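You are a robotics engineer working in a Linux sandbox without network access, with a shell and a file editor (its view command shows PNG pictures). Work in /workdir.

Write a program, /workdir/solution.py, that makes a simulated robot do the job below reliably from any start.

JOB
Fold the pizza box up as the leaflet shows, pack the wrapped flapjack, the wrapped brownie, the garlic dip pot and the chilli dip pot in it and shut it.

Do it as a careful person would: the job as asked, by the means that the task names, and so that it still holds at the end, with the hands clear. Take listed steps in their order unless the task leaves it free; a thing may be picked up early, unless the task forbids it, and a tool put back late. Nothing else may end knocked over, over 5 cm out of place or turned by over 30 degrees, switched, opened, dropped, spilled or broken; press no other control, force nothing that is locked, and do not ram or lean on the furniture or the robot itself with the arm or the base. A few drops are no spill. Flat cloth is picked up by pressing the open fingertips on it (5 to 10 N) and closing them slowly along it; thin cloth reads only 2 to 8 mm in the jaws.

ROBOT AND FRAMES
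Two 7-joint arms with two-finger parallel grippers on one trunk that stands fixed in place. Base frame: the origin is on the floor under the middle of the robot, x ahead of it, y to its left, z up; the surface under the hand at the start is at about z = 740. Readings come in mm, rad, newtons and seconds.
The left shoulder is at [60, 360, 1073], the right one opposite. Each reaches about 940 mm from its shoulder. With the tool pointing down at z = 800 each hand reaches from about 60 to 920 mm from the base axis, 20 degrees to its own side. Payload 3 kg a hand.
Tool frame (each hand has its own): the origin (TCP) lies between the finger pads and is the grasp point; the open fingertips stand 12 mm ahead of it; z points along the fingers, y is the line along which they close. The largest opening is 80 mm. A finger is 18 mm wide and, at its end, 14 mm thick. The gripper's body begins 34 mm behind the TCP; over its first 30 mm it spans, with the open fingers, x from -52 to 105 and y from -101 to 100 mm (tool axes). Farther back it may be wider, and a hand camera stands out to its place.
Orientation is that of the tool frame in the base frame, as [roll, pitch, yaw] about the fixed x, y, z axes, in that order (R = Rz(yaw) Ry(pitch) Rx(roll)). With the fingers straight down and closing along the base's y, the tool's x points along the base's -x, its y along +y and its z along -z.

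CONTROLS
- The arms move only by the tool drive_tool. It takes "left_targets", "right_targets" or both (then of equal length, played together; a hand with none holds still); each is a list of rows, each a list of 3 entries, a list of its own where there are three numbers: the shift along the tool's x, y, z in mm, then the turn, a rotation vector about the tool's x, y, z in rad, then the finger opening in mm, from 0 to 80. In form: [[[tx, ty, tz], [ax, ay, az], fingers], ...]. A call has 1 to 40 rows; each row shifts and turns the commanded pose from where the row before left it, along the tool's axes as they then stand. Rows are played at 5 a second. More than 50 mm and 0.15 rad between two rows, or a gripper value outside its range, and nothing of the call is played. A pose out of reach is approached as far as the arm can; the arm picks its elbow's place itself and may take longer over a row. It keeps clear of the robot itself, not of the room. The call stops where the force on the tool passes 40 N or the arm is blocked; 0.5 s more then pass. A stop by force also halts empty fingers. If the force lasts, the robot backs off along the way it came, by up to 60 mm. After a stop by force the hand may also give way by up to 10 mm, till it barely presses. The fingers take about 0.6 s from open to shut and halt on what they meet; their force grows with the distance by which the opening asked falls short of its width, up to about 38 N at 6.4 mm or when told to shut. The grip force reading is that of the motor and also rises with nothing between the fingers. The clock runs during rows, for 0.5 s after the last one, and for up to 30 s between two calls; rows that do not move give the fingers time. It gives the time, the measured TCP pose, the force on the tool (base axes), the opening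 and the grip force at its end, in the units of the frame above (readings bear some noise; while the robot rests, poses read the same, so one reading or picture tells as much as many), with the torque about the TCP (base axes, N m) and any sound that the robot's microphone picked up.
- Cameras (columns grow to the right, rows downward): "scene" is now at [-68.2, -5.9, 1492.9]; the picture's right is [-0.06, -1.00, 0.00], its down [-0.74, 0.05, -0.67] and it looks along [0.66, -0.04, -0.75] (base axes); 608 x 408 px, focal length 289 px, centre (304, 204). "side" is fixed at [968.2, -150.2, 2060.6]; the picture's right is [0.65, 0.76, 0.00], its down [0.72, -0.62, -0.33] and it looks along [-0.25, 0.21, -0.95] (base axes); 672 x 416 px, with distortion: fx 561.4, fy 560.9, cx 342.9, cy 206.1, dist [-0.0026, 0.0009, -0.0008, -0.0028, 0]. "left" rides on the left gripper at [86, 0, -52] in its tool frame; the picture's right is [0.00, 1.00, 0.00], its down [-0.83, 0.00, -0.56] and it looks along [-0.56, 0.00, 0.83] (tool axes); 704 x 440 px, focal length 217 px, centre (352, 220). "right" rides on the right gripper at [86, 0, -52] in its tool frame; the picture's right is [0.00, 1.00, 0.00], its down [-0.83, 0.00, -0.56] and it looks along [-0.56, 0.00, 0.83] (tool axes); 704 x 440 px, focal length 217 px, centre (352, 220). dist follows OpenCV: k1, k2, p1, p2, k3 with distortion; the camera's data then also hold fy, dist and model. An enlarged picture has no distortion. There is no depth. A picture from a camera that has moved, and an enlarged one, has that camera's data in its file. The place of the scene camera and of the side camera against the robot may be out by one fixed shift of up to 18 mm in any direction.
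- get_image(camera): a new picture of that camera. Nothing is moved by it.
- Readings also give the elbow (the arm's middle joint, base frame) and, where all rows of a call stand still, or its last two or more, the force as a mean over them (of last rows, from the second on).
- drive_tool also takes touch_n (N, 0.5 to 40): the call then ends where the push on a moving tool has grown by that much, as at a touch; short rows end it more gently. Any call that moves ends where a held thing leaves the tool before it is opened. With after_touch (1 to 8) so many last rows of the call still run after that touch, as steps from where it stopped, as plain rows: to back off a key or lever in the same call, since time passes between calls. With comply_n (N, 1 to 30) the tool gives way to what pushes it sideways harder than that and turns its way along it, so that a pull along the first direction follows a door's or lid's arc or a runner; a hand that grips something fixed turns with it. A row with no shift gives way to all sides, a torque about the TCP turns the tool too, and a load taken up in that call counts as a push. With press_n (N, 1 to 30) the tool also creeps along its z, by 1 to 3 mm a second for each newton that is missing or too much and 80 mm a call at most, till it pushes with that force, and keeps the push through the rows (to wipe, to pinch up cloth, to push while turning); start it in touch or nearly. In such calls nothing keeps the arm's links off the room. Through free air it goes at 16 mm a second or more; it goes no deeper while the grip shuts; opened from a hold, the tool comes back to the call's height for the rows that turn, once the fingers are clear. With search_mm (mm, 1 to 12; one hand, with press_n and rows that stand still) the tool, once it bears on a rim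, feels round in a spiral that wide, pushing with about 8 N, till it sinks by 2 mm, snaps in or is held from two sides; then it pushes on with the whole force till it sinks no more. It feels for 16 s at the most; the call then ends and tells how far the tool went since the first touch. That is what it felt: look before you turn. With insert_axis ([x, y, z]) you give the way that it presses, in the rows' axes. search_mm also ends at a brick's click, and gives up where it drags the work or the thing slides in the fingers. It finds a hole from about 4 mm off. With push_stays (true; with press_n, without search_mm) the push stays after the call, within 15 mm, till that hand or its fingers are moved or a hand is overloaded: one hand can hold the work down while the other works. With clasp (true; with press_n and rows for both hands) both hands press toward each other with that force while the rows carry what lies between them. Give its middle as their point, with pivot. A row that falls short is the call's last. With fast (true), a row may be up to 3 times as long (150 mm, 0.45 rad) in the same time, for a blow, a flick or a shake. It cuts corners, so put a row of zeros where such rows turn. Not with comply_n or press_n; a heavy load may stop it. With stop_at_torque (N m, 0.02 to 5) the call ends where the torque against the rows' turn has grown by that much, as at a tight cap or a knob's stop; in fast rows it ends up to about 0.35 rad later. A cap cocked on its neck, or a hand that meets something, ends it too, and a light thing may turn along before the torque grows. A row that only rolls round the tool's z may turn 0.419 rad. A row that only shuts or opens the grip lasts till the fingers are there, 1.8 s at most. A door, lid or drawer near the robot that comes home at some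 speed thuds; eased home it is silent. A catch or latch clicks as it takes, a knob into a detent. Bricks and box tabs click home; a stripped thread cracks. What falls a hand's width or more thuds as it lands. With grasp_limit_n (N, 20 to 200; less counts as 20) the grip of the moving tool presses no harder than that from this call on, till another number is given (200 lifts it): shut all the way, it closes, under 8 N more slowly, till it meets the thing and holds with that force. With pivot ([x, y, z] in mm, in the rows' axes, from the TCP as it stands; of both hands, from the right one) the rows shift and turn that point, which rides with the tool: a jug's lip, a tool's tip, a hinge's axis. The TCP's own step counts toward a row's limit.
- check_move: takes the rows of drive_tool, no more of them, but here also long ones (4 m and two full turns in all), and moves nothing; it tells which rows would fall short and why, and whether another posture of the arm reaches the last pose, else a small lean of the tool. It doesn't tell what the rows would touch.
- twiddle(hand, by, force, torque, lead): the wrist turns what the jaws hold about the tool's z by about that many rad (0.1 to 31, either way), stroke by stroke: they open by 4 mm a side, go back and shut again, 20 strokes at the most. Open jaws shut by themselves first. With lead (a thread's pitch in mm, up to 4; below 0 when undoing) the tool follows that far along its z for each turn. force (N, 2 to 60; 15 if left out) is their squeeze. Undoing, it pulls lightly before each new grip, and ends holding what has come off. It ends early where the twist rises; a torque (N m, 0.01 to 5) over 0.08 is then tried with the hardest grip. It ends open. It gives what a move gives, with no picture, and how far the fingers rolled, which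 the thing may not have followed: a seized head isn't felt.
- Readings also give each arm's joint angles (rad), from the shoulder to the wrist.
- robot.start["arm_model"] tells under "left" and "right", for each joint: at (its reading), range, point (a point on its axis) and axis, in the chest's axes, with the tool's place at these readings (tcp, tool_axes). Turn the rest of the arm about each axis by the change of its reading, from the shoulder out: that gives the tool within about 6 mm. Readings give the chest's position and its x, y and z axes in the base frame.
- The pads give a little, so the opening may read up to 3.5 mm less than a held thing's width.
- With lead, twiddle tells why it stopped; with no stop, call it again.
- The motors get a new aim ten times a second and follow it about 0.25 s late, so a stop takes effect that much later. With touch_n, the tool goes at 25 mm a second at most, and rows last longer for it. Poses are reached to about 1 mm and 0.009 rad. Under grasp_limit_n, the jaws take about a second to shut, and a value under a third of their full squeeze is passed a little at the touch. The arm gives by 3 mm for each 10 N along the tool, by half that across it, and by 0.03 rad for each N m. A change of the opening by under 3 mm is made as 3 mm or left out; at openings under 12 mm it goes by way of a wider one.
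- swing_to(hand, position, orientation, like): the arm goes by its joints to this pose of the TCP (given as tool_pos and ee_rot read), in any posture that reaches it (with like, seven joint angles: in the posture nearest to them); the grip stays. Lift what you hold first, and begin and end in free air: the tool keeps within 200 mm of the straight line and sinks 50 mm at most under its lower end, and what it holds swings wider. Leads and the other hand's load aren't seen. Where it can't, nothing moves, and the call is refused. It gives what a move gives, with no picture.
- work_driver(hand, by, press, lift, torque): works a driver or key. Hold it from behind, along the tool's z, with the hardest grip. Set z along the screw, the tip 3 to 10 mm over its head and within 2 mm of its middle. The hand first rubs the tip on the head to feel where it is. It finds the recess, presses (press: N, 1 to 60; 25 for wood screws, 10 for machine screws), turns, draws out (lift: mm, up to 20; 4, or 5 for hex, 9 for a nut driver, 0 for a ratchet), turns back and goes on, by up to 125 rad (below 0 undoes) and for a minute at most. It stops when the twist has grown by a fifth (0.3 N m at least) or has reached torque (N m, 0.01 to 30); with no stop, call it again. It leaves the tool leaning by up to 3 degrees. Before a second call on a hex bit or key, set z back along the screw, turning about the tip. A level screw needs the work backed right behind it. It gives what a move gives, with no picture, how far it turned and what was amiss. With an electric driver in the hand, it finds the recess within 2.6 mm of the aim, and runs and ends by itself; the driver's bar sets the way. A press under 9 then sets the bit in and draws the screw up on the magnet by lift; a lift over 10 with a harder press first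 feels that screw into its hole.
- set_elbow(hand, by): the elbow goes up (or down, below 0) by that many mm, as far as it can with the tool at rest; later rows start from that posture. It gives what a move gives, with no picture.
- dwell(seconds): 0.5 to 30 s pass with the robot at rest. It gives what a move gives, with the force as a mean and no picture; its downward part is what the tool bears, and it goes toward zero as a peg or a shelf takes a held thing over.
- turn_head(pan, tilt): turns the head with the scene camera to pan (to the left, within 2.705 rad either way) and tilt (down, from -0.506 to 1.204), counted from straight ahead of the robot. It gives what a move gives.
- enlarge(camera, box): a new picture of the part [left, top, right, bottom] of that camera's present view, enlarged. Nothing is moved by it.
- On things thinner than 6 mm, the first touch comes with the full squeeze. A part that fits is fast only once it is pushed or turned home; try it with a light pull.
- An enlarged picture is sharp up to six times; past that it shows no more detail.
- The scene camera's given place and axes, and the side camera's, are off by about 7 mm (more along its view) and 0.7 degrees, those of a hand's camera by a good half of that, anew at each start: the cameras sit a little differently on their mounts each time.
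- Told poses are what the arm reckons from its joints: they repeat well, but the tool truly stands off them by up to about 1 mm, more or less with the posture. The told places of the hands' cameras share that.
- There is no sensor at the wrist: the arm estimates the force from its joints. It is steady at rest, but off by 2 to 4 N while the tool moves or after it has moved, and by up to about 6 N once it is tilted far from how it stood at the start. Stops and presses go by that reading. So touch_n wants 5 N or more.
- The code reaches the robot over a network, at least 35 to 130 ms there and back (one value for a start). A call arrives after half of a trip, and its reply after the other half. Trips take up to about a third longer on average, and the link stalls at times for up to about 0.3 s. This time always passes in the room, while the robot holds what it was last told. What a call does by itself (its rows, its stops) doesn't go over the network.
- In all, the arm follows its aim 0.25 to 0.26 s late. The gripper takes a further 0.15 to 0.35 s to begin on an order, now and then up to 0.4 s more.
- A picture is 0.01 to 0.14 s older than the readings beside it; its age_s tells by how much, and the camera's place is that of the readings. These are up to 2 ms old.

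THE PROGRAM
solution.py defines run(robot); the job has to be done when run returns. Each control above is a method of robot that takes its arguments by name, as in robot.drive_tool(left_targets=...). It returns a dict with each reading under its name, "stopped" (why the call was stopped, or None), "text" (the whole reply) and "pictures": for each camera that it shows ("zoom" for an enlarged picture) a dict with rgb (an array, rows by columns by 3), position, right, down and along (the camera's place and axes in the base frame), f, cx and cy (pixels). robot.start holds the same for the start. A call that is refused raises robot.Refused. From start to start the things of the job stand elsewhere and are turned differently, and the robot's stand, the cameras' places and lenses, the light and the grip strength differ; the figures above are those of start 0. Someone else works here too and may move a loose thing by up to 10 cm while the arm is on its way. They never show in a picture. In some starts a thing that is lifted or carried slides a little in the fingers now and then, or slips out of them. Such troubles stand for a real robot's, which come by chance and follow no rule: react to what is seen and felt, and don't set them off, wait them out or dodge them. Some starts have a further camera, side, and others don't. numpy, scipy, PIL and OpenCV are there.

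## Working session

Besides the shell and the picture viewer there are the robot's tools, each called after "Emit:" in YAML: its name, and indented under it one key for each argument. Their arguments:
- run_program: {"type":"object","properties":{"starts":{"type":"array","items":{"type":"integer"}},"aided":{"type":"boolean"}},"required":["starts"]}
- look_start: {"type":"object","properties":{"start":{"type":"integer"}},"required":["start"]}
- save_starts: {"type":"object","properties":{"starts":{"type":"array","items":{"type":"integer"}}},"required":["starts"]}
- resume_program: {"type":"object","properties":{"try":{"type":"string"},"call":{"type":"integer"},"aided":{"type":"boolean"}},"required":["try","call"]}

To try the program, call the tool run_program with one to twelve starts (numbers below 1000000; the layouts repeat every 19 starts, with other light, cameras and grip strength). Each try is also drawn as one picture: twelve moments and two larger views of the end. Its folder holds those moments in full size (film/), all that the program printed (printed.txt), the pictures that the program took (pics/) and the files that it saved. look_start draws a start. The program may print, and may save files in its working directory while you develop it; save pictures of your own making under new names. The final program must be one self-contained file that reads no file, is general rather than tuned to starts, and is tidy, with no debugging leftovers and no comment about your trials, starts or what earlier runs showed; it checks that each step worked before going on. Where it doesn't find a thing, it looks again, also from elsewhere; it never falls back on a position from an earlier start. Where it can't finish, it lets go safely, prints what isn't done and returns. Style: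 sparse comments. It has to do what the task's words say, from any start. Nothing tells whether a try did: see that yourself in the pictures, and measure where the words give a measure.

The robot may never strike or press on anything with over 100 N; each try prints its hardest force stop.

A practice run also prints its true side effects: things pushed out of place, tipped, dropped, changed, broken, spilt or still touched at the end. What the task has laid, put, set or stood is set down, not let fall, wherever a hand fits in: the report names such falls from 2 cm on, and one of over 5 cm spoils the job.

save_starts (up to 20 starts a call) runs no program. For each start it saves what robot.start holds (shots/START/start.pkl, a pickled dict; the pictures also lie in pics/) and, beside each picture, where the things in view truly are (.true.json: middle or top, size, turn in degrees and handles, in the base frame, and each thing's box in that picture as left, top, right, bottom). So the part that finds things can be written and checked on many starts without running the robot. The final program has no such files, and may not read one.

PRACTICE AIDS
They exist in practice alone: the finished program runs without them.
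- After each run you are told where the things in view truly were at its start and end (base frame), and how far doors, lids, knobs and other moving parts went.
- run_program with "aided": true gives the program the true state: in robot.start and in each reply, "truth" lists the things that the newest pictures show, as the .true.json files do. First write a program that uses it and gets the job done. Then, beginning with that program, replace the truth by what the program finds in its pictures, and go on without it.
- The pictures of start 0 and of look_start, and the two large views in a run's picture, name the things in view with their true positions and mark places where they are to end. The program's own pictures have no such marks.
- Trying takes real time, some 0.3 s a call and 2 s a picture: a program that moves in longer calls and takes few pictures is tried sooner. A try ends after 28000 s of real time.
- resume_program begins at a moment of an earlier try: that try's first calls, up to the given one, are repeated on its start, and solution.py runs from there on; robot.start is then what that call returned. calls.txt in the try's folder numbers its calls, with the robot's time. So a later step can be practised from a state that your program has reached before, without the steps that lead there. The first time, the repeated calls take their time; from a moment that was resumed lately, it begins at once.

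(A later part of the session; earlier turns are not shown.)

```bash
cd /workdir && ./build && cmp solution.py cand_106.py; cat src/c_sight.py src/d_plan.py; python3 -m pyflakes solution.py 2>&1 | head
```

```text
SHOULDER = {'left': vec(60, 360, 1073), 'right': vec(60, -360, 1073)}
BALL = np.array([rot_z(a) @ (cos(b), 0, sin(b)) for a in range(0, 360, 45) for b in (-65, -22, 22, 65)])
CELL = 4
GRID = np.dstack(np.meshgrid(np.arange(100, 1000, CELL), np.arange(-500, 900, CELL), [TABLE], indexing='ij'))


def grown(mask, by):
    return cv2.dilate(np.uint8(mask), cv2.getStructuringElement(cv2.MORPH_ELLIPSE, (2 * by + 1,) * 2)) > 0


def robot_solids(arms, camera):
    """Rough shapes of the hands and arms, to tell what they hide from a camera."""
    solids = []
    for hand in HANDS:
        tool, half = Frame(*arms.pose(hand)), arms.opening(hand) / 2
        parts = [block((-12, 12), (s * (half - 2), s * (half + 28)), (-36, 14)) for s in (1, -1)]
        parts += [block((-30, 30), (-105, 105), (-107, -33)), block((-55, 50), (-50, 50), (-270, -38))]
        if hand != camera:
            parts.append(block((30, 115), (-22, 22), (-95, -38)))
        joints = tool.point((0, 0, -240)), vec(*arms.reading[hand + '_elbow']), SHOULDER[hand]
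        links = [np.vstack([joint + 85 * BALL for joint in joints[i:i + 2]]) for i in (0, 1)]
        solids += [tool.point(part) for part in parts] + links * (hand != camera)
    return solids


def commonest_grey(colours):
    hues = np.diff(np.log(colours))
    counts, a, b = np.histogram2d(*hues.T, 31, [(-.16, .16), (-.24, .24)])
    i, j = np.unravel_index(cv2.GaussianBlur(counts, (0, 0), 1.5).argmax(), counts.shape)
    return np.median(colours[np.abs(hues - (a[i], b[j])).max(1) < .06], 0)


class View:
    """A picture, balanced so that the table is grey, and the place of its camera."""

    def __init__(self, camera, picture, mount, error, white, hiding):
        self.camera, self.mount, self.size = camera, mount, picture['rgb'].shape[:2]
        self.told = Frame(picture['position'], np.column_stack([picture[k] for k in ('right', 'down', 'along')]))
        self.f, self.middle = picture['f'], vec(picture['cx'], picture['cy']) - .5
        self.correct(error)
        self.clear = np.float32(~self.mask(hiding))
        rgb = cv2.GaussianBlur(np.float32(picture['rgb']) + 1, (0, 0), .7)
        spots = self.pixels(GRID[60:180, 75:275].reshape(-1, 3))
        table = self.read(rgb, spots)[self.read(self.clear, spots) > .9]
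        self.white = commonest_grey(table) if white is None else white
        grey = (table / self.white)[np.abs(np.diff(np.log(table / self.white))).max(1) < .06]
        self.rgb = rgb / np.float32(self.white * (np.median(grey) if len(grey) > 300 else 1))
        red, green, blue = cv2.split(self.rgb)
        self.hue = np.dstack([np.log(red / green), np.log(green / blue)])
        self.warmth = (red - blue) * ((.5 - self.hue[..., 0]) / .15).clip(0, 1)
        self.card = np.float32((np.abs(self.hue - (.18, .3)) < (.12, .17)).all(2) & (green > .2))

    def correct(self, error):
        """The error is a shift and a turn in the axes of the camera's mount."""
        self.eye = Frame(self.told.origin + self.mount @ error[:3],
                         turned(self.mount @ np.radians(error[3:])) @ self.told.axes)

    def pixels(self, points):
        p = self.eye.local(points)
        return self.middle + self.f * p[..., :2] / np.maximum(p[..., 2:], 1)

    def read(self, image, pixels):
        """The image's values at these pixels; zero outside it."""
        spots = np.float32(pixels.reshape(-1, pixels.shape[-2], 2).clip(-9, 9999))
        values = cv2.remap(np.float32(image), spots, None, cv2.INTER_LINEAR)
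        return values.reshape(pixels.shape[:-1] + image.shape[2:])

    def from_above(self, image, points=GRID):
        return self.read(image, self.pixels(points))

    def mask(self, solids, near=8):
        image = np.zeros(self.size, np.uint8)
        for p in map(self.eye.local, solids):
            a, b = p[p[:, 2] > near, None], p[p[:, 2] <= near]
            if len(a):
                cuts = a + (b - a) * (a[..., 2:] - near) / (a[..., 2:] - b[:, 2:])
                p = np.vstack([a[:, 0], cuts.reshape(-1, 3)])
                hull = cv2.convexHull(np.int32((self.middle + self.f * p[:, :2] / p[:, 2:]) * 8))
                cv2.fillConvexPoly(image, hull, 1, shift=3)
        return image > 0

    def evidence(self):
        return (2 * self.card - 1) * self.clear


def edge_points(box, eye, shift=(0, 0)):
    """The border points of all panels, on the face that the eye sees, shifted outward and along."""
    points = []
    for name, frame in box.panels.items():
        flat, out = BORDERS[name][:, :2], BORDERS[name][:, 2:]
        flat = flat + shift[0] * out + shift[1] * out[:, ::-1] * (1, -1)
        points.append(frame.point(np.c_[flat, np.full(len(flat), CARD * (frame.local(eye)[2] > 0))]))
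    return np.vstack(points)


class Edges:
    """Where a view shows the outline of the box, within `reach` mm of where it is expected."""

    def __init__(self, view, box, reach):
        points, outward, onward = [edge_points(box, view.eye.origin, s) for s in ((0, 0), (1, 0), (0, 1))]
        spots, scale = view.pixels(points), view.eye.local(points)[:, 2].clip(1) / view.f
        normal = (view.pixels(onward) - spots)[:, ::-1] * (1, -1)
        normal /= norm(normal, axis=1, keepdims=True) + 1e-9
        breadth = ((view.pixels(outward) - spots) * normal).sum(1)
        normal *= np.sign(breadth)[:, None]
        body = view.mask(box.solids())
        line = spots[:, None] + normal[:, None] * np.c_[[-4, 0, 4, 6]]
        self.use = ((view.read(view.clear, line).min(1) > .9) & (view.read(body, line[:, 2:]).max(1) < .1)
                    & (np.abs(breadth) * scale > .15) & (scale * view.f > 30))
        self.view, self.normal, self.scale = view, normal[self.use], scale[self.use]
        self.found, self.seen = spots[self.use], np.zeros(self.use.sum(), bool)
        if self.use.any():
            self.search(np.clip(reach / self.scale, 2, 40))

    def search(self, reach):
        steps = np.arange(-int(reach.max()) - 4, int(reach.max()) + 5)
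        line = self.found[:, None] + self.normal[:, None] * steps[:, None]
        warmth, card, clear = [self.view.read(image, line) for image in
                               (self.view.warmth, self.view.card, self.view.clear)]
        fall = warmth[:, :-2] - warmth[:, 2:]
        off = np.abs(steps[3:-3]) / reach[:, None]
        merit = (fall[:, 2:-2] * (1 - .4 * off) * (off <= 1) * (card[:, :-6] > .5) * (card[:, 6:] < .5)
                 * (clear[:, 6:] > .9))
        rows, best = np.arange(len(line)), merit.argmax(1)
        weights = fall[rows[:, None], best[:, None] + np.arange(1, 4)].clip(1e-6)
        self.found = self.found + self.normal * (steps[best + 3] + weights @ (-1, 0, 1) / weights.sum(1))[:, None]
        self.seen = merit[rows, best] > .04

    def misses(self, box):
        spots = self.view.pixels(edge_points(box, self.view.eye.origin)[self.use])
        return (((spots - self.found) * self.normal).sum(1) * self.scale)[self.seen]


def agreement(views, box):
    """The share of the expected outline that the views show in its place."""
    edges = [Edges(view, box, 5) for view in views]
    return sum((np.abs(e.misses(box)) < np.maximum(2.8, e.scale[e.seen])).sum() for e in edges) / max(
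        30, sum(len(e.seen) for e in edges))


def fit(views, box, creases=(), errors=None, leeway=(40, 40, 15), reaches=(16, 10, 6, 4, 3)):
    """Fits the place of the box, the given creases and, if given, the cameras' errors to the views.

    Returns the box and how uncertain its place is.
    """
    cameras = list(errors or ())
    start = np.hstack([box.place, [box.fold.get(name, 0) for name in creases], *[errors[c] for c in cameras]])
    leeway = np.hstack([leeway, [8] * len(creases),
                        *[np.repeat((15, 1) if camera == 'scene' else (4, .5), 3) for camera in cameras]])

    def build(values):
        for i, camera in enumerate(cameras):
            errors[camera] = values[3 + len(creases):][6 * i:6 * i + 6]
        for view in views if cameras else ():
            view.correct(errors[view.camera])
        return Box(values[:3], {**box.fold, **dict(zip(creases, values[3:]))})

    def misses(values):
        guess = build(values)
        return np.hstack([e.misses(guess) for e in edges])

    values = start
    for reach in reaches:
        guess = build(values)
        edges = [Edges(view, guess, reach) for view in views]
        miss = misses(values)
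        slope = np.column_stack([misses(values + nudge) - miss for nudge in np.eye(len(values)) * .02]) / .02
        step = np.zeros(len(values))
        for softness in (reach, reach / 2, reach / 4, reach / 4):
            weight = .25 / (1 + ((miss + slope @ step) / softness) ** 2)
            stiffness = slope.T * weight @ slope + np.diag(leeway ** -2.)
            step = -np.linalg.solve(stiffness, slope.T * weight @ miss + (values - start) / leeway ** 2)
        values = values + step
    return build(values), np.sqrt(np.diag(np.linalg.inv(stiffness))[:3] @ (1, 1, 2.3 ** 2))


def scan(views, box, crease, angles):
    """The box with the angle at this crease that explains the views best; a tie keeps the expected one."""
    evidence = [view.evidence() for view in views]
    shown = vec(*[sum(e[view.mask(solids)].sum() for view, e in zip(views, evidence))
                  for solids in (box.bent({crease: angle}).solids() for angle in angles)])
    merit = shown - max(2, np.ptp(shown) / 1000) * abs(vec(*angles) - box.fold.get(crease, 0))
    return box.bent({crease: angles[merit.argmax()]})


def search(view, box, yaws):
    """The place on the table where the outline of the box matches a wide view best."""
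    half = 100
    shown = cv2.copyMakeBorder(view.from_above(view.evidence()), *[half] * 4, cv2.BORDER_CONSTANT)
    around = GRID[:2 * half + 1, :2 * half + 1] - GRID[half, half] + box.origin
    best = -np.inf
    for yaw in yaws:
        body = view.from_above(view.mask(box.at((*box.origin[:2], yaw)).solids()), around) > .5
        match = cv2.matchTemplate(shown, np.float32(1.6 * body - .6 * grown(body, 4)), cv2.TM_CCORR)
        if match.max() > best:
            best, place = match.max(), (*GRID.reshape(-1, 3)[match.argmax(), :2], yaw)
    return box.at(place)


def covered(views, box):
    """The points of the flat blank that most views show as hidden under something."""
    votes = sum(view.from_above(view.evidence() * view.mask(box.solids())) for view in views)
    return GRID[grown(~grown(votes > -.9, 1), 1)]


class Food(NamedTuple):
    size: tuple
    height: float
    label: tuple
    colour: tuple
    spot: tuple

    @property
    def round(self):
        return self.size[0] == self.size[1]

    def depth(self, size, x, y):
        return size[0] / 2 - np.hypot(x, y) if self.round else np.minimum(size[0] / 2 - abs(x), size[1] / 2 - abs(y))


# top face, height, white label, colour against the table, place in the box
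FOOD = {
    'wrapped flapjack': Food((100, 42), 22, (45, 19), (1.26, 1.01, .66), (-39, -24, 90)),
    'wrapped brownie': Food((75, 46), 26, (45, 19), (.64, .51, .44), (39, 42, 90)),
    'garlic dip pot': Food((53, 53), 30, (53, 53), (1.53, 1.5, 1.46), (-36, 57, 80)),
    'chilli dip pot': Food((53, 53), 30, (41, 41), (1.2, .49, .42), (33, -33, 54)),
}
BOARD = 10


def match_food(view, food, guess, span, cell, turns):
    """The frame under the food within `span` of the guess, and how well the view matches it, up to 1."""
    half, steps = (np.add(food.size, 16) / 2 / cell).astype(int), int(span / cell)
    x, y = np.meshgrid(*[np.arange(-n, n + 1) * cell for n in half], indexing='ij')
    label, top = food.depth(food.label, x, y), food.depth(food.size, x, y)
    pattern = np.float32(np.clip(label / max(cell, 1.5) + .5, 0, 1) - .2 * ((abs(x) < 17) & (abs(y) < 4)))
    band, window = np.float32((top > 1) & (top < 5)), np.float32(label > -6)
    x, y = np.meshgrid(*[np.arange(-n, n + 1) * cell for n in half + steps], indexing='ij')
    points, best = np.dstack([x, y, np.full(x.shape, food.height)]), (guess, 0)
    for turn in (0,) if food.round else turns:
        frame = guess.sub(0, 0, turn)
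        rgb = view.from_above(view.rgb, frame.point(points)) + 1e-3
        off = np.log(cv2.GaussianBlur(rgb, (0, 0), 1.2 / cell) / food.colour)
        tint = np.diff(off) / (.12 + .45 * abs(np.diff(np.log(food.colour))))
        alike = np.float32(np.exp(-(tint ** 4).sum(2) - (off[..., 0] / (.4 if food.label == food.size else .6)) ** 4))
        shape = cv2.matchTemplate(rgb[..., 2], pattern, cv2.TM_CCOEFF_NORMED, mask=window)
        body = cv2.matchTemplate(alike, band / band.sum(), cv2.TM_CCORR)
        score = np.nan_to_num(shape, posinf=0, neginf=0).clip(0, 1) * (body / .6).clip(0, 1)
        if score.max() > best[1]:
            shift = (np.unravel_index(score.argmax(), score.shape) - vec(steps)) * cell
            best = frame.sub(*shift), score.max()
    return best


def on_board(view, food, item):
    """Whether the green of the board shows round the food."""
    x, y = np.mgrid[-70:71:3, -70:71:3]
    hue = view.from_above(view.hue, item.point(np.dstack([x, y, 0 * x])))
    return (hue[abs(food.depth(food.size, x, y) + 7.5) < 4.5, 0] < -.25).mean() > .25


def patch(*rectangles):
    """Points round rectangles that are given as (least x, most x, least y, most y)."""
    return np.vstack([border(((a, c), (b, c), (b, d), (a, d)), 12)[:, :2] for a, b, c, d in rectangles])


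class Needs(NamedTuple):
    """What some work needs around the box, in the box frame."""
    bare: np.ndarray  # nothing may stand here
    low: np.ndarray  # nothing taller than the food may stand here
    borne: np.ndarray  # this has to lie on the table
    reach: list  # hand, fingertip, rotation
    yaws: tuple = (-180, 0, 180)  # least, best, most


def at_wing(back):
    """The farthest pose of the right hand at a wing, with the back wall at this angle."""
    return 'right', rot_x(back) @ (85, 174, -8) + (0, 96.5, 0), rot_x(back) @ down(270, 15, 0)


LID_FLAT = (-119, 119, 135, 349)
FOR_SIDES = Needs(
    patch((-131, 131, -145, 140), (-93, 93, -183, 0), LID_FLAT, (-178, 178, -190, -55)),
    patch((-245, 245, -210, -10), (-225, 225, 0, 70)),
    patch((-178, 178, -190, 135)),
    [('right', (-25, -72, 3), down(180, 18)), ('right', (-143, -112, 0), down(190)),
     ('right', (-65, -115, 16), down(190, 20, 180))],
    (60, 85, 135))
FOR_WALLS = Needs(
    patch((-138, 138, -150, 150), (-93, 93, -183, 0), LID_FLAT, (-45, 5, -215, 0)),
    patch((-230, 230, -190, 190), (-120, 80, -300, 0)),
    patch((-95, 95, -215, 135)),
    [('right', (0, -55, 3), down(270, 12)), ('right', (144, -96, 16), down(270, 10)),
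     ('right', (67, -69, 16), down(270, 10)), ('right', (-49, -80, 45), down(180)),
     ('left', (-135, 125, 65), down(90, 10)), ('left', (-67, 69, 65), down(90, 10))],
    (-15, 15, 45))
FOR_LID = Needs(
    patch((-110, 110, -115, 135), LID_FLAT, (-55, 30, 135, 425)),
    patch((-200, 110, -290, 0)),
    patch((-95, 95, -100, 140)),
    [at_wing(46), ('right', (39, 42, 9), down(270)), ('right', (-36, 57, 9), down(260)),
     ('right', (-60, -190, 80), down(270, 20)), ('left', (0, 270, 190), rot_x(-42) @ down(180))],
    (-10, 5, 45))


def placed(points, places):
    """The points of the box frame as they lie for each of the places."""
    x, y, yaw = places.T[..., None]
    return x + cos(yaw) * points[:, 0] - sin(yaw) * points[:, 1], y + sin(yaw) * points[:, 0] + cos(yaw) * points[:, 1]


def spare_reach(hand, tip, rotation, places):
    """How much of the arm's length is to spare at this pose, for each place of the box."""
    wrist = tip - 219 * rotation[:, 2]
    x, y = placed(np.array([wrist, tip]), places)
    arm = np.c_[x[:, 0], y[:, 0], np.full(len(x), TABLE + wrist[2])] - SHOULDER[hand]
    axis = np.c_[np.diff(x), np.diff(y), np.full(len(x), tip[2] - wrist[2])] / 219
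    stretch = np.hypot((arm * axis).sum(1), norm(np.cross(arm, axis), axis=1) - 88)
    return np.minimum(712 - stretch, stretch - 260)


class Table:
    """A map of what stands on the table besides the box."""

    def __init__(self):
        self.taken = np.zeros(GRID.shape[:2], bool)
        self.by_food = np.zeros(GRID.shape[:2], bool)
        self.reserve = 0  # of reach; it grows when an arm falls short

    def update(self, view, box, food):
        shade = [prism(solid[:, :2], TABLE, solid[:, 2].max()) for solid in box.solids()]
        known = ~grown(view.from_above(view.clear * ~view.mask(shade)) < .99, 4)
        light = np.log(view.rgb[..., 1])
        steep = np.hypot(cv2.Sobel(light, -1, 1, 0), cv2.Sobel(light, -1, 0, 1)) / 8
        odd = (np.abs(cv2.GaussianBlur(view.hue, (0, 0), 1)).max(2) > .11) | (light < -1) | (steep > .07)
        self.taken[known] = view.from_above(odd)[known] > .5
        for item in food:
            self.by_food |= norm(GRID[..., :2] - item.origin[:2], axis=2) < 105
        near = (GRID[..., 0] < 450) & (abs(GRID[..., 1]) < 230)
        self.edge = GRID[(self.taken & near).sum(1) > .7 * near.sum(1).max(), 0, 0].max(initial=200)
        _, parts, sizes, _ = cv2.connectedComponentsWithStats(np.uint8(self.taken & (GRID[..., 0] > self.edge + 30)))
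        things = (parts > 0) & (sizes[parts, cv2.CC_STAT_AREA] > 25)
        self.room = [CELL * (cv2.distanceTransform(np.uint8(~m), cv2.DIST_L2, 5)
                             - cv2.distanceTransform(np.uint8(m), cv2.DIST_L2, 5))
                     for m in (things, things & ~self.by_food)]

    def margin(self, needs, places):
        """The least room to spare, for each place of the box."""
        margins = [spare_reach(*pose, places) - self.reserve for pose in needs.reach]
        for points, room in zip((needs.bare, needs.low), self.room):
            cells = [((v - v0) / CELL).round().astype(int).clip(0, n - 1)
                     for v, v0, n in zip(placed(points, places), GRID[0, 0], room.shape)]
            margins.append(room[tuple(cells)].min(1))
        least, _, most = needs.yaws
        return np.min([*margins, placed(needs.bare, places)[0].min(1) - 180,
                       placed(needs.borne, places)[0].min(1) - self.edge,
                       20 + 4 * np.minimum(places[:, 2] - least, most - places[:, 2])], 0)

    def better_place(self, needs, box):
        """Where the box should go for this work; None if it may stay."""
        least, best, most = needs.yaws
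        places = np.mgrid[400:700:10, 40:380:10, least:most + 1:5].reshape(3, -1).T
        margin, here = self.margin(needs, places), self.margin(needs, box.place[None])[0]
        if here > min(10, margin.max() - 6):
            return None
        effort = norm(places[:, :2] - box.place[:2], axis=1) / 40 + abs(places[:, 2] - best) / 5
        goal = places[np.argmax(np.minimum(margin, 35) - effort)]
        return goal if (abs(goal - box.place) > (8, 8, 3)).any() else None

    def route(self, box, goal, reach=()):
        """Places that lead the box to the goal past the other things."""
        outline = np.vstack([box.local(frame.point(np.c_[BORDERS[name][::3, :2], BORDERS[name][::3, 0] * 0]))
                             for name, frame in box.panels.items()])[:, :2]
        share = np.linspace(0, 1, 13)[:, None]
        bows = np.mgrid[-120:121:20, -120:121:20, :1].reshape(3, -1).T
        routes = box.place + share * (*(goal - box.place)[:2], wrap(goal[2] - box.yaw)) + \
            4 * share * (1 - share) * bows[:, None]
        margin = self.margin(Needs(outline, outline[:1], FOR_LID.borne, reach, (-999, 0, 999)), routes.reshape(-1, 3))
        cost = (np.clip(25 - margin, 0, None) ** 2).reshape(len(bows), -1).sum(1) + norm(bows, axis=1)
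        return routes[cost.argmin()]

    def press_points(self, route):
        """Two fingertip poses with which the hands can slide the flat blank along the route."""
        spots = [(x, y, 10) for x in (-70, -35, 0, 35, 70) for y in range(-165, 300, 30)]
        spots = vec(*spots, *[(x, y, 10) for x in (-110, 110) for y in range(-75, 76, 30)])
        x, y = placed(spots, route)
        left, right = [np.minimum([spare_reach(hand, spot, down(0), route).min() for spot in spots],
                                  x.min(0) - self.edge - 30) for hand in HANDS]
        dx, dy = x[:, :, None] - x[:, None], y[:, :, None] - y[:, None]
        heading = np.degrees(np.arctan2(dy, dx))
        merit = np.min(np.broadcast_arrays(left[:, None], right, np.hypot(dx, dy)[0] - 205,
                                           3 * (heading.min(0) - 40), 3 * (155 - heading.max(0))), 0)
        i, j = np.unravel_index(merit.argmax(), merit.shape)
        heading = heading[0, i, j] - route[0, 2]
        return {'left': (spots[i], down(heading)), 'right': (spots[j], down(heading + 180))}
python3.13: No module named pyflakes
```

Emit:
run_program:
  starts: [180,181,182,183,184,185,186,187,188,189,191,192]

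```text
start 180: the program ran to its end; ended at 792 s after 519 calls; force stops 1, the hardest at 40 N; side effects: none; picture: runs/107_start180/film.png
truly, at the start (base frame, mm): pizza box middle [658.0, 279.0, 741.0], turned 1.0 degrees; wrapped flapjack middle [504.0, -4.0, 761.0], turned -86.0 degrees; pizza box inside top [658.0, 280.0, 743.0], turned 1.0 degrees; wrapped brownie middle [581.0, 1.0, 763.0], turned -86.0 degrees; garlic dip pot middle [421.0, 32.0, 765.0], turned -86.0 degrees; chilli dip pot middle [426.0, -51.0, 765.0], turned -86.0 degrees; pizza box left side middle [547.0, 277.0, 741.0], turned to 0.0 degrees (shut 90.0, open 0.0); burner cap middle [595.0, -260.0, 748.0], turned -90.0 degrees; small flame crown middle [515.0, -260.0, 757.0], turned -90.0 degrees; pizza box left back ear middle [546.0, 393.0, 741.0], turned to 0.0 degrees (shut 90.0, open 0.0); pizza box left front ear middle [549.0, 160.0, 741.0], turned to 0.0 degrees (shut 90.0, open 0.0); green board middle [503.0, -4.0, 745.0], turned -86.0 degrees; pizza box back wall middle [656.0, 395.0, 741.0], turned to 0.0 degrees (shut 90.0, open 0.0); pizza box front wall middle [659.0, 162.0, 741.0], turned to -0.0 degrees (shut 90.0, open 0.0); burner head middle [550.0, -370.0, 765.0], turned -90.0 degrees; pizza box wall top middle [660.0, 140.0, 741.0], turned to 0.0 degrees (shut 90.0, open 0.0)
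truly, at the end (base frame, mm): pizza box middle [401.0, 189.0, 741.0], turned 6.0 degrees; wrapped flapjack middle [365.0, 158.0, 754.0], turned -83.0 degrees; pizza box inside top [400.0, 191.0, 743.0], turned 6.0 degrees; wrapped brownie middle [435.0, 233.0, 756.0], turned -84.0 degrees; garlic dip pot middle [359.0, 241.0, 758.0], turned -70.0 degrees; chilli dip pot middle [437.0, 158.0, 758.0], turned -96.0 degrees; pizza box wall top middle [411.0, 96.0, 781.0], turned to 79.0 degrees (shut 90.0, open 0.0); pizza box right front ear middle [478.0, 103.0, 761.0], turned to 89.5 degrees (shut 90.0, open 0.0); pizza box right back ear middle [459.0, 289.0, 761.0], turned to 89.3 degrees (shut 90.0, open 0.0); pizza box lid flap middle [410.0, 104.0, 764.0], turned to 85.9 degrees (shut 90.0, open 0.0); pizza box front wall middle [411.0, 93.0, 761.0], turned to 89.4 degrees (shut 90.0, open 0.0); pizza box inner wall middle [410.0, 100.0, 763.0], turned to 99.8 degrees (shut 90.0, open 0.0); green board middle [503.0, -4.0, 745.0], turned -86.0 degrees; pizza box back wall middle [390.0, 286.0, 761.0], turned to 86.8 degrees (shut 90.0, open 0.0); pizza box right lid wing middle [485.0, 203.0, 765.0], turned to 97.6 degrees (shut 90.0, open 0.0); pizza box right side middle [492.0, 199.0, 761.0], turned to 89.9 degrees (shut 90.0, open 0.0)
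truly, parts that move: pizza box left side turns from 90 (shut) to 0 (open) degrees: 0 at the start, 0 to 156.5 on the way, 90.2 at the end; pizza box left back ear turns from 90 (shut) to 0 (open) degrees: 0 at the start, -65.4 to 160.3 on the way, 89.3 at the end; pizza box left front ear turns from 90 (shut) to 0 (open) degrees: 0 at the start, -65.5 to 157.7 on the way, 89.5 at the end; pizza box back wall turns from 90 (shut) to 0 (open) degrees: 0 at the start, -2.6 to 90.7 on the way, 86.8 at the end; pizza box front wall turns from 90 (shut) to 0 (open) degrees: -0 at the start, -0 to 91.5 on the way, 89.4 at the end; pizza box wall top turns from 90 (shut) to 0 (open) degrees: 0 at the start, 0 to 97.9 on the way, 79 at the end; pizza box inner wall turns from 90 (shut) to 0 (open) degrees: 0 at the start, 0 to 109.6 on the way, 99.8 at the end; pizza box left lid wing turns from 90 (shut) to 0 (open) degrees: 0 at the start, 0 to 172 on the way, 97 at the end
front wall up: stopped in row 10 (left hand): the force on the tool passed its limit at 40 N (the readings are from after the stop); the commanded pose is now the measured one
The box is folded, packed and shut.

start 181: the program ran to its end; ended at 714 s after 473 calls; force stops 1, the hardest at 40 N; side effects: none; picture: runs/107_start181/film.png
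truly, at the start (base frame, mm): pizza box middle [668.0, 189.0, 741.0], turned -5.0 degrees; wrapped flapjack middle [629.0, -196.0, 761.0], turned 132.0 degrees; pizza box inside top [668.0, 191.0, 743.0], turned -5.0 degrees; wrapped brownie middle [572.0, -248.0, 763.0], turned 132.0 degrees; garlic dip pot middle [717.0, -173.0, 765.0], turned 132.0 degrees; chilli dip pot middle [661.0, -111.0, 765.0], turned 132.0 degrees; pizza box left side middle [557.0, 199.0, 741.0], turned to 0.0 degrees (shut 90.0, open 0.0); pizza box left front ear middle [548.0, 82.0, 741.0], turned to 0.0 degrees (shut 90.0, open 0.0); pizza box left back ear middle [568.0, 314.0, 741.0], turned to 0.0 degrees (shut 90.0, open 0.0); green board middle [630.0, -196.0, 745.0], turned 132.0 degrees; burner cap middle [645.0, -410.0, 748.0], turned -90.0 degrees; small flame crown middle [565.0, -410.0, 757.0], turned -90.0 degrees; pizza box front wall middle [658.0, 73.0, 741.0], turned to -0.0 degrees (shut 90.0, open 0.0); pizza box back wall middle [678.0, 305.0, 741.0], turned to 0.0 degrees (shut 90.0, open 0.0); pizza box wall top middle [657.0, 51.0, 741.0], turned to 0.0 degrees (shut 90.0, open 0.0); pizza box inner wall middle [655.0, 28.0, 741.0], turned to 0.0 degrees (shut 90.0, open 0.0)
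truly, at the end (base frame, mm): pizza box middle [471.0, 83.0, 741.0], turned 5.0 degrees; wrapped flapjack middle [434.0, 54.0, 754.0], turned 95.0 degrees; pizza box inside top [470.0, 84.0, 743.0], turned 5.0 degrees; wrapped brownie middle [505.0, 128.0, 756.0], turned 96.0 degrees; garlic dip pot middle [428.0, 136.0, 758.0], turned 147.0 degrees; chilli dip pot middle [506.0, 51.0, 758.0], turned 121.0 degrees; pizza box wall top middle [479.0, -10.0, 781.0], turned to 79.9 degrees (shut 90.0, open 0.0); pizza box front wall middle [480.0, -14.0, 761.0], turned to 89.3 degrees (shut 90.0, open 0.0); pizza box inner wall middle [479.0, -7.0, 763.0], turned to 98.9 degrees (shut 90.0, open 0.0); pizza box lid flap middle [479.0, -2.0, 762.0], turned to 85.4 degrees (shut 90.0, open 0.0); pizza box right back ear middle [531.0, 182.0, 761.0], turned to 89.3 degrees (shut 90.0, open 0.0); pizza box back wall middle [461.0, 180.0, 761.0], turned to 86.9 degrees (shut 90.0, open 0.0); pizza box right front ear middle [546.0, -4.0, 761.0], turned to 89.5 degrees (shut 90.0, open 0.0); pizza box left front ear middle [412.0, -17.0, 761.0], turned to 89.5 degrees (shut 90.0, open 0.0); pizza box lid middle [470.0, 90.0, 779.0], turned to 94.0 degrees (shut 90.0, open 0.0); pizza box left back ear middle [393.0, 169.0, 761.0], turned to 89.3 degrees (shut 90.0, open 0.0)
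truly, parts that move: pizza box left side turns from 90 (shut) to 0 (open) degrees: 0 at the start, 0 to 158 on the way, 90.1 at the end; pizza box left front ear turns from 90 (shut) to 0 (open) degrees: 0 at the start, -67.8 to 159.2 on the way, 89.5 at the end; pizza box left back ear turns from 90 (shut) to 0 (open) degrees: 0 at the start, -70.7 to 158 on the way, 89.3 at the end; pizza box front wall turns from 90 (shut) to 0 (open) degrees: -0 at the start, -0 to 91.5 on the way, 89.3 at the end; pizza box back wall turns from 90 (shut) to 0 (open) degrees: 0 at the start, -2.3 to 90.7 on the way, 86.9 at the end; pizza box wall top turns from 90 (shut) to 0 (open) degrees: 0 at the start, 0 to 97.5 on the way, 79.9 at the end; pizza box inner wall turns from 90 (shut) to 0 (open) degrees: 0 at the start, 0 to 108.1 on the way, 98.9 at the end; pizza box left lid wing turns from 90 (shut) to 0 (open) degrees: 0 at the start, 0 to 172 on the way, 98.3 at the end
moving the box: stopped in row 33 (right hand): the force on the tool passed its limit at 40 N (the readings are from after the stop); the commanded pose is now the measured one
The box is folded, packed and shut.

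start 182: the program ran to its end; ended at 727 s after 463 calls; force stops 0; side effects: none; picture: runs/107_start182/film.png
truly, at the start (base frame, mm): pizza box middle [623.0, 152.0, 741.0], turned -11.0 degrees; wrapped flapjack middle [496.0, -184.0, 761.0], turned -83.0 degrees; pizza box inside top [624.0, 154.0, 743.0], turned -11.0 degrees; wrapped brownie middle [572.0, -175.0, 763.0], turned -83.0 degrees; garlic dip pot middle [410.0, -152.0, 765.0], turned -83.0 degrees; chilli dip pot middle [420.0, -235.0, 765.0], turned -83.0 degrees; pizza box front wall middle [601.0, 38.0, 741.0], turned to -0.0 degrees (shut 90.0, open 0.0); pizza box right side middle [732.0, 130.0, 741.0], turned to 0.0 degrees (shut 90.0, open 0.0); pizza box left side middle [514.0, 174.0, 741.0], turned to 0.0 degrees (shut 90.0, open 0.0); pizza box back wall middle [646.0, 266.0, 741.0], turned to 0.0 degrees (shut 90.0, open 0.0); pizza box wall top middle [596.0, 16.0, 741.0], turned to 0.0 degrees (shut 90.0, open 0.0); green board middle [495.0, -184.0, 745.0], turned -83.0 degrees; pizza box inner wall middle [592.0, -6.0, 741.0], turned to 0.0 degrees (shut 90.0, open 0.0); pizza box right front ear middle [709.0, 15.0, 741.0], turned to 0.0 degrees (shut 90.0, open 0.0); pizza box left front ear middle [492.0, 59.0, 741.0], turned to 0.0 degrees (shut 90.0, open 0.0); pizza box right back ear middle [755.0, 244.0, 741.0], turned to 0.0 degrees (shut 90.0, open 0.0)
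truly, at the end (base frame, mm): pizza box middle [487.0, 71.0, 741.0], turned 6.0 degrees; wrapped flapjack middle [452.0, 42.0, 754.0], turned -83.0 degrees; pizza box inside top [486.0, 73.0, 743.0], turned 6.0 degrees; wrapped brownie middle [522.0, 116.0, 756.0], turned -84.0 degrees; garlic dip pot middle [445.0, 124.0, 758.0], turned -67.0 degrees; chilli dip pot middle [523.0, 41.0, 758.0], turned -93.0 degrees; pizza box wall top middle [497.0, -22.0, 781.0], turned to 79.5 degrees (shut 90.0, open 0.0); pizza box lid flap middle [496.0, -14.0, 765.0], turned to 86.0 degrees (shut 90.0, open 0.0); pizza box inner wall middle [497.0, -18.0, 763.0], turned to 99.3 degrees (shut 90.0, open 0.0); pizza box front wall middle [497.0, -25.0, 761.0], turned to 89.3 degrees (shut 90.0, open 0.0); pizza box back wall middle [476.0, 168.0, 761.0], turned to 86.8 degrees (shut 90.0, open 0.0); pizza box right back ear middle [545.0, 172.0, 761.0], turned to 89.3 degrees (shut 90.0, open 0.0); pizza box left front ear middle [430.0, -29.0, 761.0], turned to 89.5 degrees (shut 90.0, open 0.0); pizza box right front ear middle [564.0, -14.0, 761.0], turned to 89.5 degrees (shut 90.0, open 0.0); pizza box lid middle [486.0, 78.0, 780.0], turned to 93.3 degrees (shut 90.0, open 0.0); pizza box left back ear middle [407.0, 156.0, 761.0], turned to 89.3 degrees (shut 90.0, open 0.0)
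truly, parts that move: pizza box front wall turns from 90 (shut) to 0 (open) degrees: -0 at the start, -0 to 91 on the way, 89.3 at the end; pizza box right side turns from 90 (shut) to 0 (open) degrees: 0 at the start, 0 to 158.6 on the way, 90 at the end; pizza box left side turns from 90 (shut) to 0 (open) degrees: 0 at the start, 0 to 158.3 on the way, 90.2 at the end; pizza box back wall turns from 90 (shut) to 0 (open) degrees: 0 at the start, -2.5 to 90.7 on the way, 86.8 at the end; pizza box wall top turns from 90 (shut) to 0 (open) degrees: 0 at the start, 0 to 98.5 on the way, 79.5 at the end; pizza box inner wall turns from 90 (shut) to 0 (open) degrees: 0 at the start, 0 to 110 on the way, 99.3 at the end; pizza box right front ear turns from 90 (shut) to 0 (open) degrees: 0 at the start, -67.5 to 154 on the way, 89.5 at the end; pizza box left front ear turns from 90 (shut) to 0 (open) degrees: 0 at the start, -68 to 157.3 on the way, 89.5 at the end
The box is folded, packed and shut.

start 183: the program ran to its end; ended at 725 s after 471 calls; force stops 0; side effects: none; picture: runs/107_start183/film.png
truly, at the start (base frame, mm): pizza box middle [573.0, 243.0, 741.0], turned 15.0 degrees; wrapped flapjack middle [528.0, -156.0, 761.0], turned 125.0 degrees; pizza box inside top [573.0, 245.0, 743.0], turned 15.0 degrees; wrapped brownie middle [464.0, -200.0, 763.0], turned 125.0 degrees; garlic dip pot middle [618.0, -145.0, 765.0], turned 125.0 degrees; chilli dip pot middle [570.0, -76.0, 765.0], turned 125.0 degrees; pizza box left side middle [466.0, 215.0, 741.0], turned to 0.0 degrees (shut 90.0, open 0.0); pizza box left back ear middle [437.0, 327.0, 741.0], turned to 0.0 degrees (shut 90.0, open 0.0); pizza box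 left front ear middle [496.0, 101.0, 741.0], turned to 0.0 degrees (shut 90.0, open 0.0); pizza box back wall middle [544.0, 356.0, 741.0], turned to -0.0 degrees (shut 90.0, open 0.0); pizza box front wall middle [603.0, 131.0, 741.0], turned to -0.0 degrees (shut 90.0, open 0.0); pizza box wall top middle [609.0, 109.0, 741.0], turned to 0.0 degrees (shut 90.0, open 0.0); burner cap middle [595.0, -360.0, 748.0], turned -90.0 degrees; small flame crown middle [515.0, -360.0, 757.0], turned -90.0 degrees; pizza box inner wall middle [614.0, 87.0, 741.0], turned to 0.0 degrees (shut 90.0, open 0.0); pizza box right side middle [681.0, 271.0, 741.0], turned to 0.0 degrees (shut 90.0, open 0.0)
truly, at the end (base frame, mm): pizza box middle [435.0, 123.0, 741.0], turned 8.0 degrees; wrapped flapjack middle [399.0, 93.0, 754.0], turned 98.0 degrees; pizza box inside top [435.0, 125.0, 743.0], turned 8.0 degrees; wrapped brownie middle [467.0, 169.0, 756.0], turned 99.0 degrees; garlic dip pot middle [391.0, 175.0, 758.0], turned 143.0 degrees; chilli dip pot middle [471.0, 93.0, 758.0], turned 116.0 degrees; pizza box wall top middle [448.0, 30.0, 781.0], turned to 79.0 degrees (shut 90.0, open 0.0); pizza box right back ear middle [492.0, 225.0, 761.0], turned to 89.3 degrees (shut 90.0, open 0.0); pizza box right front ear middle [514.0, 39.0, 761.0], turned to 89.5 degrees (shut 90.0, open 0.0); pizza box front wall middle [448.0, 27.0, 761.0], turned to 89.4 degrees (shut 90.0, open 0.0); pizza box inner wall middle [447.0, 34.0, 763.0], turned to 99.8 degrees (shut 90.0, open 0.0); pizza box lid flap middle [446.0, 39.0, 764.0], turned to 85.7 degrees (shut 90.0, open 0.0); pizza box back wall middle [422.0, 220.0, 761.0], turned to 86.8 degrees (shut 90.0, open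 0.0); pizza box lid middle [434.0, 130.0, 780.0], turned to 93.6 degrees (shut 90.0, open 0.0); pizza box right lid wing middle [519.0, 139.0, 765.0], turned to 96.2 degrees (shut 90.0, open 0.0); pizza box left front ear middle [381.0, 22.0, 761.0], turned to 89.5 degrees (shut 90.0, open 0.0)
truly, parts that move: pizza box left side turns from 90 (shut) to 0 (open) degrees: 0 at the start, 0 to 157.3 on the way, 90.2 at the end; pizza box left back ear turns from 90 (shut) to 0 (open) degrees: 0 at the start, -68.2 to 158.6 on the way, 89.3 at the end; pizza box left front ear turns from 90 (shut) to 0 (open) degrees: 0 at the start, -68.2 to 161.3 on the way, 89.5 at the end; pizza box back wall turns from 90 (shut) to 0 (open) degrees: -0 at the start, -2.3 to 90.7 on the way, 86.8 at the end; pizza box front wall turns from 90 (shut) to 0 (open) degrees: -0 at the start, -0 to 91.6 on the way, 89.4 at the end; pizza box wall top turns from 90 (shut) to 0 (open) degrees: 0 at the start, 0 to 97.4 on the way, 79 at the end; pizza box inner wall turns from 90 (shut) to 0 (open) degrees: 0 at the start, 0 to 108.6 on the way, 99.8 at the end; pizza box right side turns from 90 (shut) to 0 (open) degrees: 0 at the start, 0 to 158.5 on the way, 90.1 at the end
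The box is folded, packed and shut.

start 184: the program ran to its end; ended at 742 s after 488 calls; force stops 1, the hardest at 40 N; side effects: none; picture: runs/107_start184/film.png
truly, at the start (base frame, mm): pizza box middle [570.0, 190.0, 741.0], turned 60.0 degrees; wrapped flapjack middle [517.0, -103.0, 761.0], turned -93.0 degrees; pizza box inside top [569.0, 191.0, 743.0], turned 60.0 degrees; wrapped brownie middle [594.0, -107.0, 763.0], turned -93.0 degrees; garlic dip pot middle [439.0, -56.0, 765.0], turned -93.0 degrees; chilli dip pot middle [434.0, -140.0, 765.0], turned -93.0 degrees; green board middle [516.0, -102.0, 745.0], turned -93.0 degrees; small flame crown middle [515.0, -360.0, 757.0], turned -90.0 degrees; pizza box right side middle [627.0, 286.0, 741.0], turned to 0.0 degrees (shut 90.0, open 0.0); pizza box right front ear middle [728.0, 227.0, 741.0], turned to 0.0 degrees (shut 90.0, open 0.0); pizza box front wall middle [671.0, 132.0, 741.0], turned to -0.0 degrees (shut 90.0, open 0.0); pizza box wall top middle [690.0, 120.0, 741.0], turned to 0.0 degrees (shut 90.0, open 0.0); pizza box inner wall middle [710.0, 109.0, 741.0], turned to 0.0 degrees (shut 90.0, open 0.0); burner cap middle [595.0, -360.0, 748.0], turned -90.0 degrees; pizza box right back ear middle [527.0, 344.0, 741.0], turned to 0.0 degrees (shut 90.0, open 0.0); pizza box back wall middle [470.0, 249.0, 741.0], turned to 0.0 degrees (shut 90.0, open 0.0)
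truly, at the end (base frame, mm): pizza box middle [410.0, 142.0, 741.0], turned 1.0 degrees; wrapped flapjack middle [372.0, 117.0, 754.0], turned -89.0 degrees; pizza box inside top [410.0, 143.0, 743.0], turned 1.0 degrees; wrapped brownie middle [450.0, 184.0, 756.0], turned -89.0 degrees; garlic dip pot middle [372.0, 197.0, 758.0], turned -83.0 degrees; chilli dip pot middle [443.0, 109.0, 758.0], turned -109.0 degrees; pizza box wall top middle [411.0, 48.0, 781.0], turned to 79.1 degrees (shut 90.0, open 0.0); pizza box right front ear middle [478.0, 49.0, 761.0], turned to 89.5 degrees (shut 90.0, open 0.0); pizza box right back ear middle [478.0, 236.0, 761.0], turned to 89.2 degrees (shut 90.0, open 0.0); pizza box lid flap middle [411.0, 56.0, 764.0], turned to 85.8 degrees (shut 90.0, open 0.0); pizza box inner wall middle [411.0, 52.0, 763.0], turned to 99.7 degrees (shut 90.0, open 0.0); pizza box front wall middle [411.0, 45.0, 761.0], turned to 89.3 degrees (shut 90.0, open 0.0); pizza box back wall middle [409.0, 239.0, 761.0], turned to 86.8 degrees (shut 90.0, open 0.0); pizza box right lid wing middle [495.0, 147.0, 765.0], turned to 97.5 degrees (shut 90.0, open 0.0); pizza box lid middle [410.0, 149.0, 780.0], turned to 93.6 degrees (shut 90.0, open 0.0); pizza box right side middle [502.0, 143.0, 761.0], turned to 89.6 degrees (shut 90.0, open 0.0)
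truly, parts that move: pizza box right side turns from 90 (shut) to 0 (open) degrees: 0 at the start, 0 to 154.1 on the way, 89.6 at the end; pizza box right front ear turns from 90 (shut) to 0 (open) degrees: 0 at the start, -57.3 to 155 on the way, 89.5 at the end; pizza box front wall turns from 90 (shut) to 0 (open) degrees: -0 at the start, -0 to 91 on the way, 89.3 at the end; pizza box wall top turns from 90 (shut) to 0 (open) degrees: 0 at the start, 0 to 98.4 on the way, 79.1 at the end; pizza box inner wall turns from 90 (shut) to 0 (open) degrees: 0 at the start, 0 to 108.8 on the way, 99.7 at the end; pizza box right back ear turns from 90 (shut) to 0 (open) degrees: 0 at the start, -57.2 to 156.3 on the way, 89.2 at the end; pizza box back wall turns from 90 (shut) to 0 (open) degrees: 0 at the start, -2.7 to 90.7 on the way, 86.8 at the end; pizza box left side turns from 90 (shut) to 0 (open) degrees: 0 at the start, 0 to 157.8 on the way, 90.4 at the end
moving the box: stopped in row 4 (right hand): the force on the tool passed its limit at 40 N (the readings are from after the stop); the commanded pose is now the measured one
The box is folded, packed and shut.

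start 185: the program ran to its end; ended at 740 s after 471 calls; force stops 1, the hardest at 40 N; side effects: none; picture: runs/107_start185/film.png
truly, at the start (base frame, mm): pizza box middle [621.0, 213.0, 741.0], turned 128.0 degrees; wrapped flapjack middle [616.0, -192.0, 761.0], turned 4.0 degrees; pizza box inside top [619.0, 212.0, 743.0], turned 128.0 degrees; wrapped brownie middle [611.0, -115.0, 763.0], turned 4.0 degrees; garlic dip pot middle [580.0, -276.0, 765.0], turned 4.0 degrees; chilli dip pot middle [664.0, -270.0, 765.0], turned 4.0 degrees; small flame crown middle [565.0, -410.0, 757.0], turned -90.0 degrees; burner cap middle [645.0, -410.0, 748.0], turned -90.0 degrees; burner head middle [600.0, -520.0, 765.0], turned -90.0 degrees; green board middle [617.0, -193.0, 745.0], turned 4.0 degrees; drip dish middle [425.0, -485.0, 749.0], turned -90.0 degrees; pizza box right side middle [552.0, 300.0, 741.0], turned to 0.0 degrees (shut 90.0, open 0.0); pizza box back wall middle [530.0, 141.0, 741.0], turned to 0.0 degrees (shut 90.0, open 0.0); pizza box right back ear middle [461.0, 228.0, 741.0], turned to 0.0 degrees (shut 90.0, open 0.0); pizza box front wall middle [712.0, 285.0, 741.0], turned to -0.0 degrees (shut 90.0, open 0.0); pizza box left side middle [690.0, 126.0, 741.0], turned to 0.0 degrees (shut 90.0, open 0.0)
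truly, at the end (base frame, mm): pizza box middle [482.0, 73.0, 741.0], turned 7.0 degrees; wrapped flapjack middle [447.0, 42.0, 754.0], turned 97.0 degrees; pizza box inside top [481.0, 75.0, 743.0], turned 7.0 degrees; wrapped brownie middle [516.0, 117.0, 756.0], turned 97.0 degrees; garlic dip pot middle [439.0, 125.0, 758.0], turned -9.0 degrees; chilli dip pot middle [520.0, 43.0, 758.0], turned -5.0 degrees; pizza box wall top middle [493.0, -20.0, 781.0], turned to 79.5 degrees (shut 90.0, open 0.0); pizza box front wall middle [493.0, -23.0, 761.0], turned to 89.3 degrees (shut 90.0, open 0.0); pizza box inner wall middle [492.0, -16.0, 763.0], turned to 99.2 degrees (shut 90.0, open 0.0); pizza box back wall middle [470.0, 170.0, 761.0], turned to 86.9 degrees (shut 90.0, open 0.0); pizza box lid flap middle [492.0, -11.0, 763.0], turned to 85.5 degrees (shut 90.0, open 0.0); pizza box right back ear middle [540.0, 174.0, 761.0], turned to 89.2 degrees (shut 90.0, open 0.0); pizza box right front ear middle [560.0, -12.0, 761.0], turned to 89.5 degrees (shut 90.0, open 0.0); pizza box left front ear middle [426.0, -27.0, 761.0], turned to 89.5 degrees (shut 90.0, open 0.0); pizza box lid middle [481.0, 80.0, 779.0], turned to 93.9 degrees (shut 90.0, open 0.0); pizza box left back ear middle [402.0, 158.0, 761.0], turned to 89.3 degrees (shut 90.0, open 0.0)
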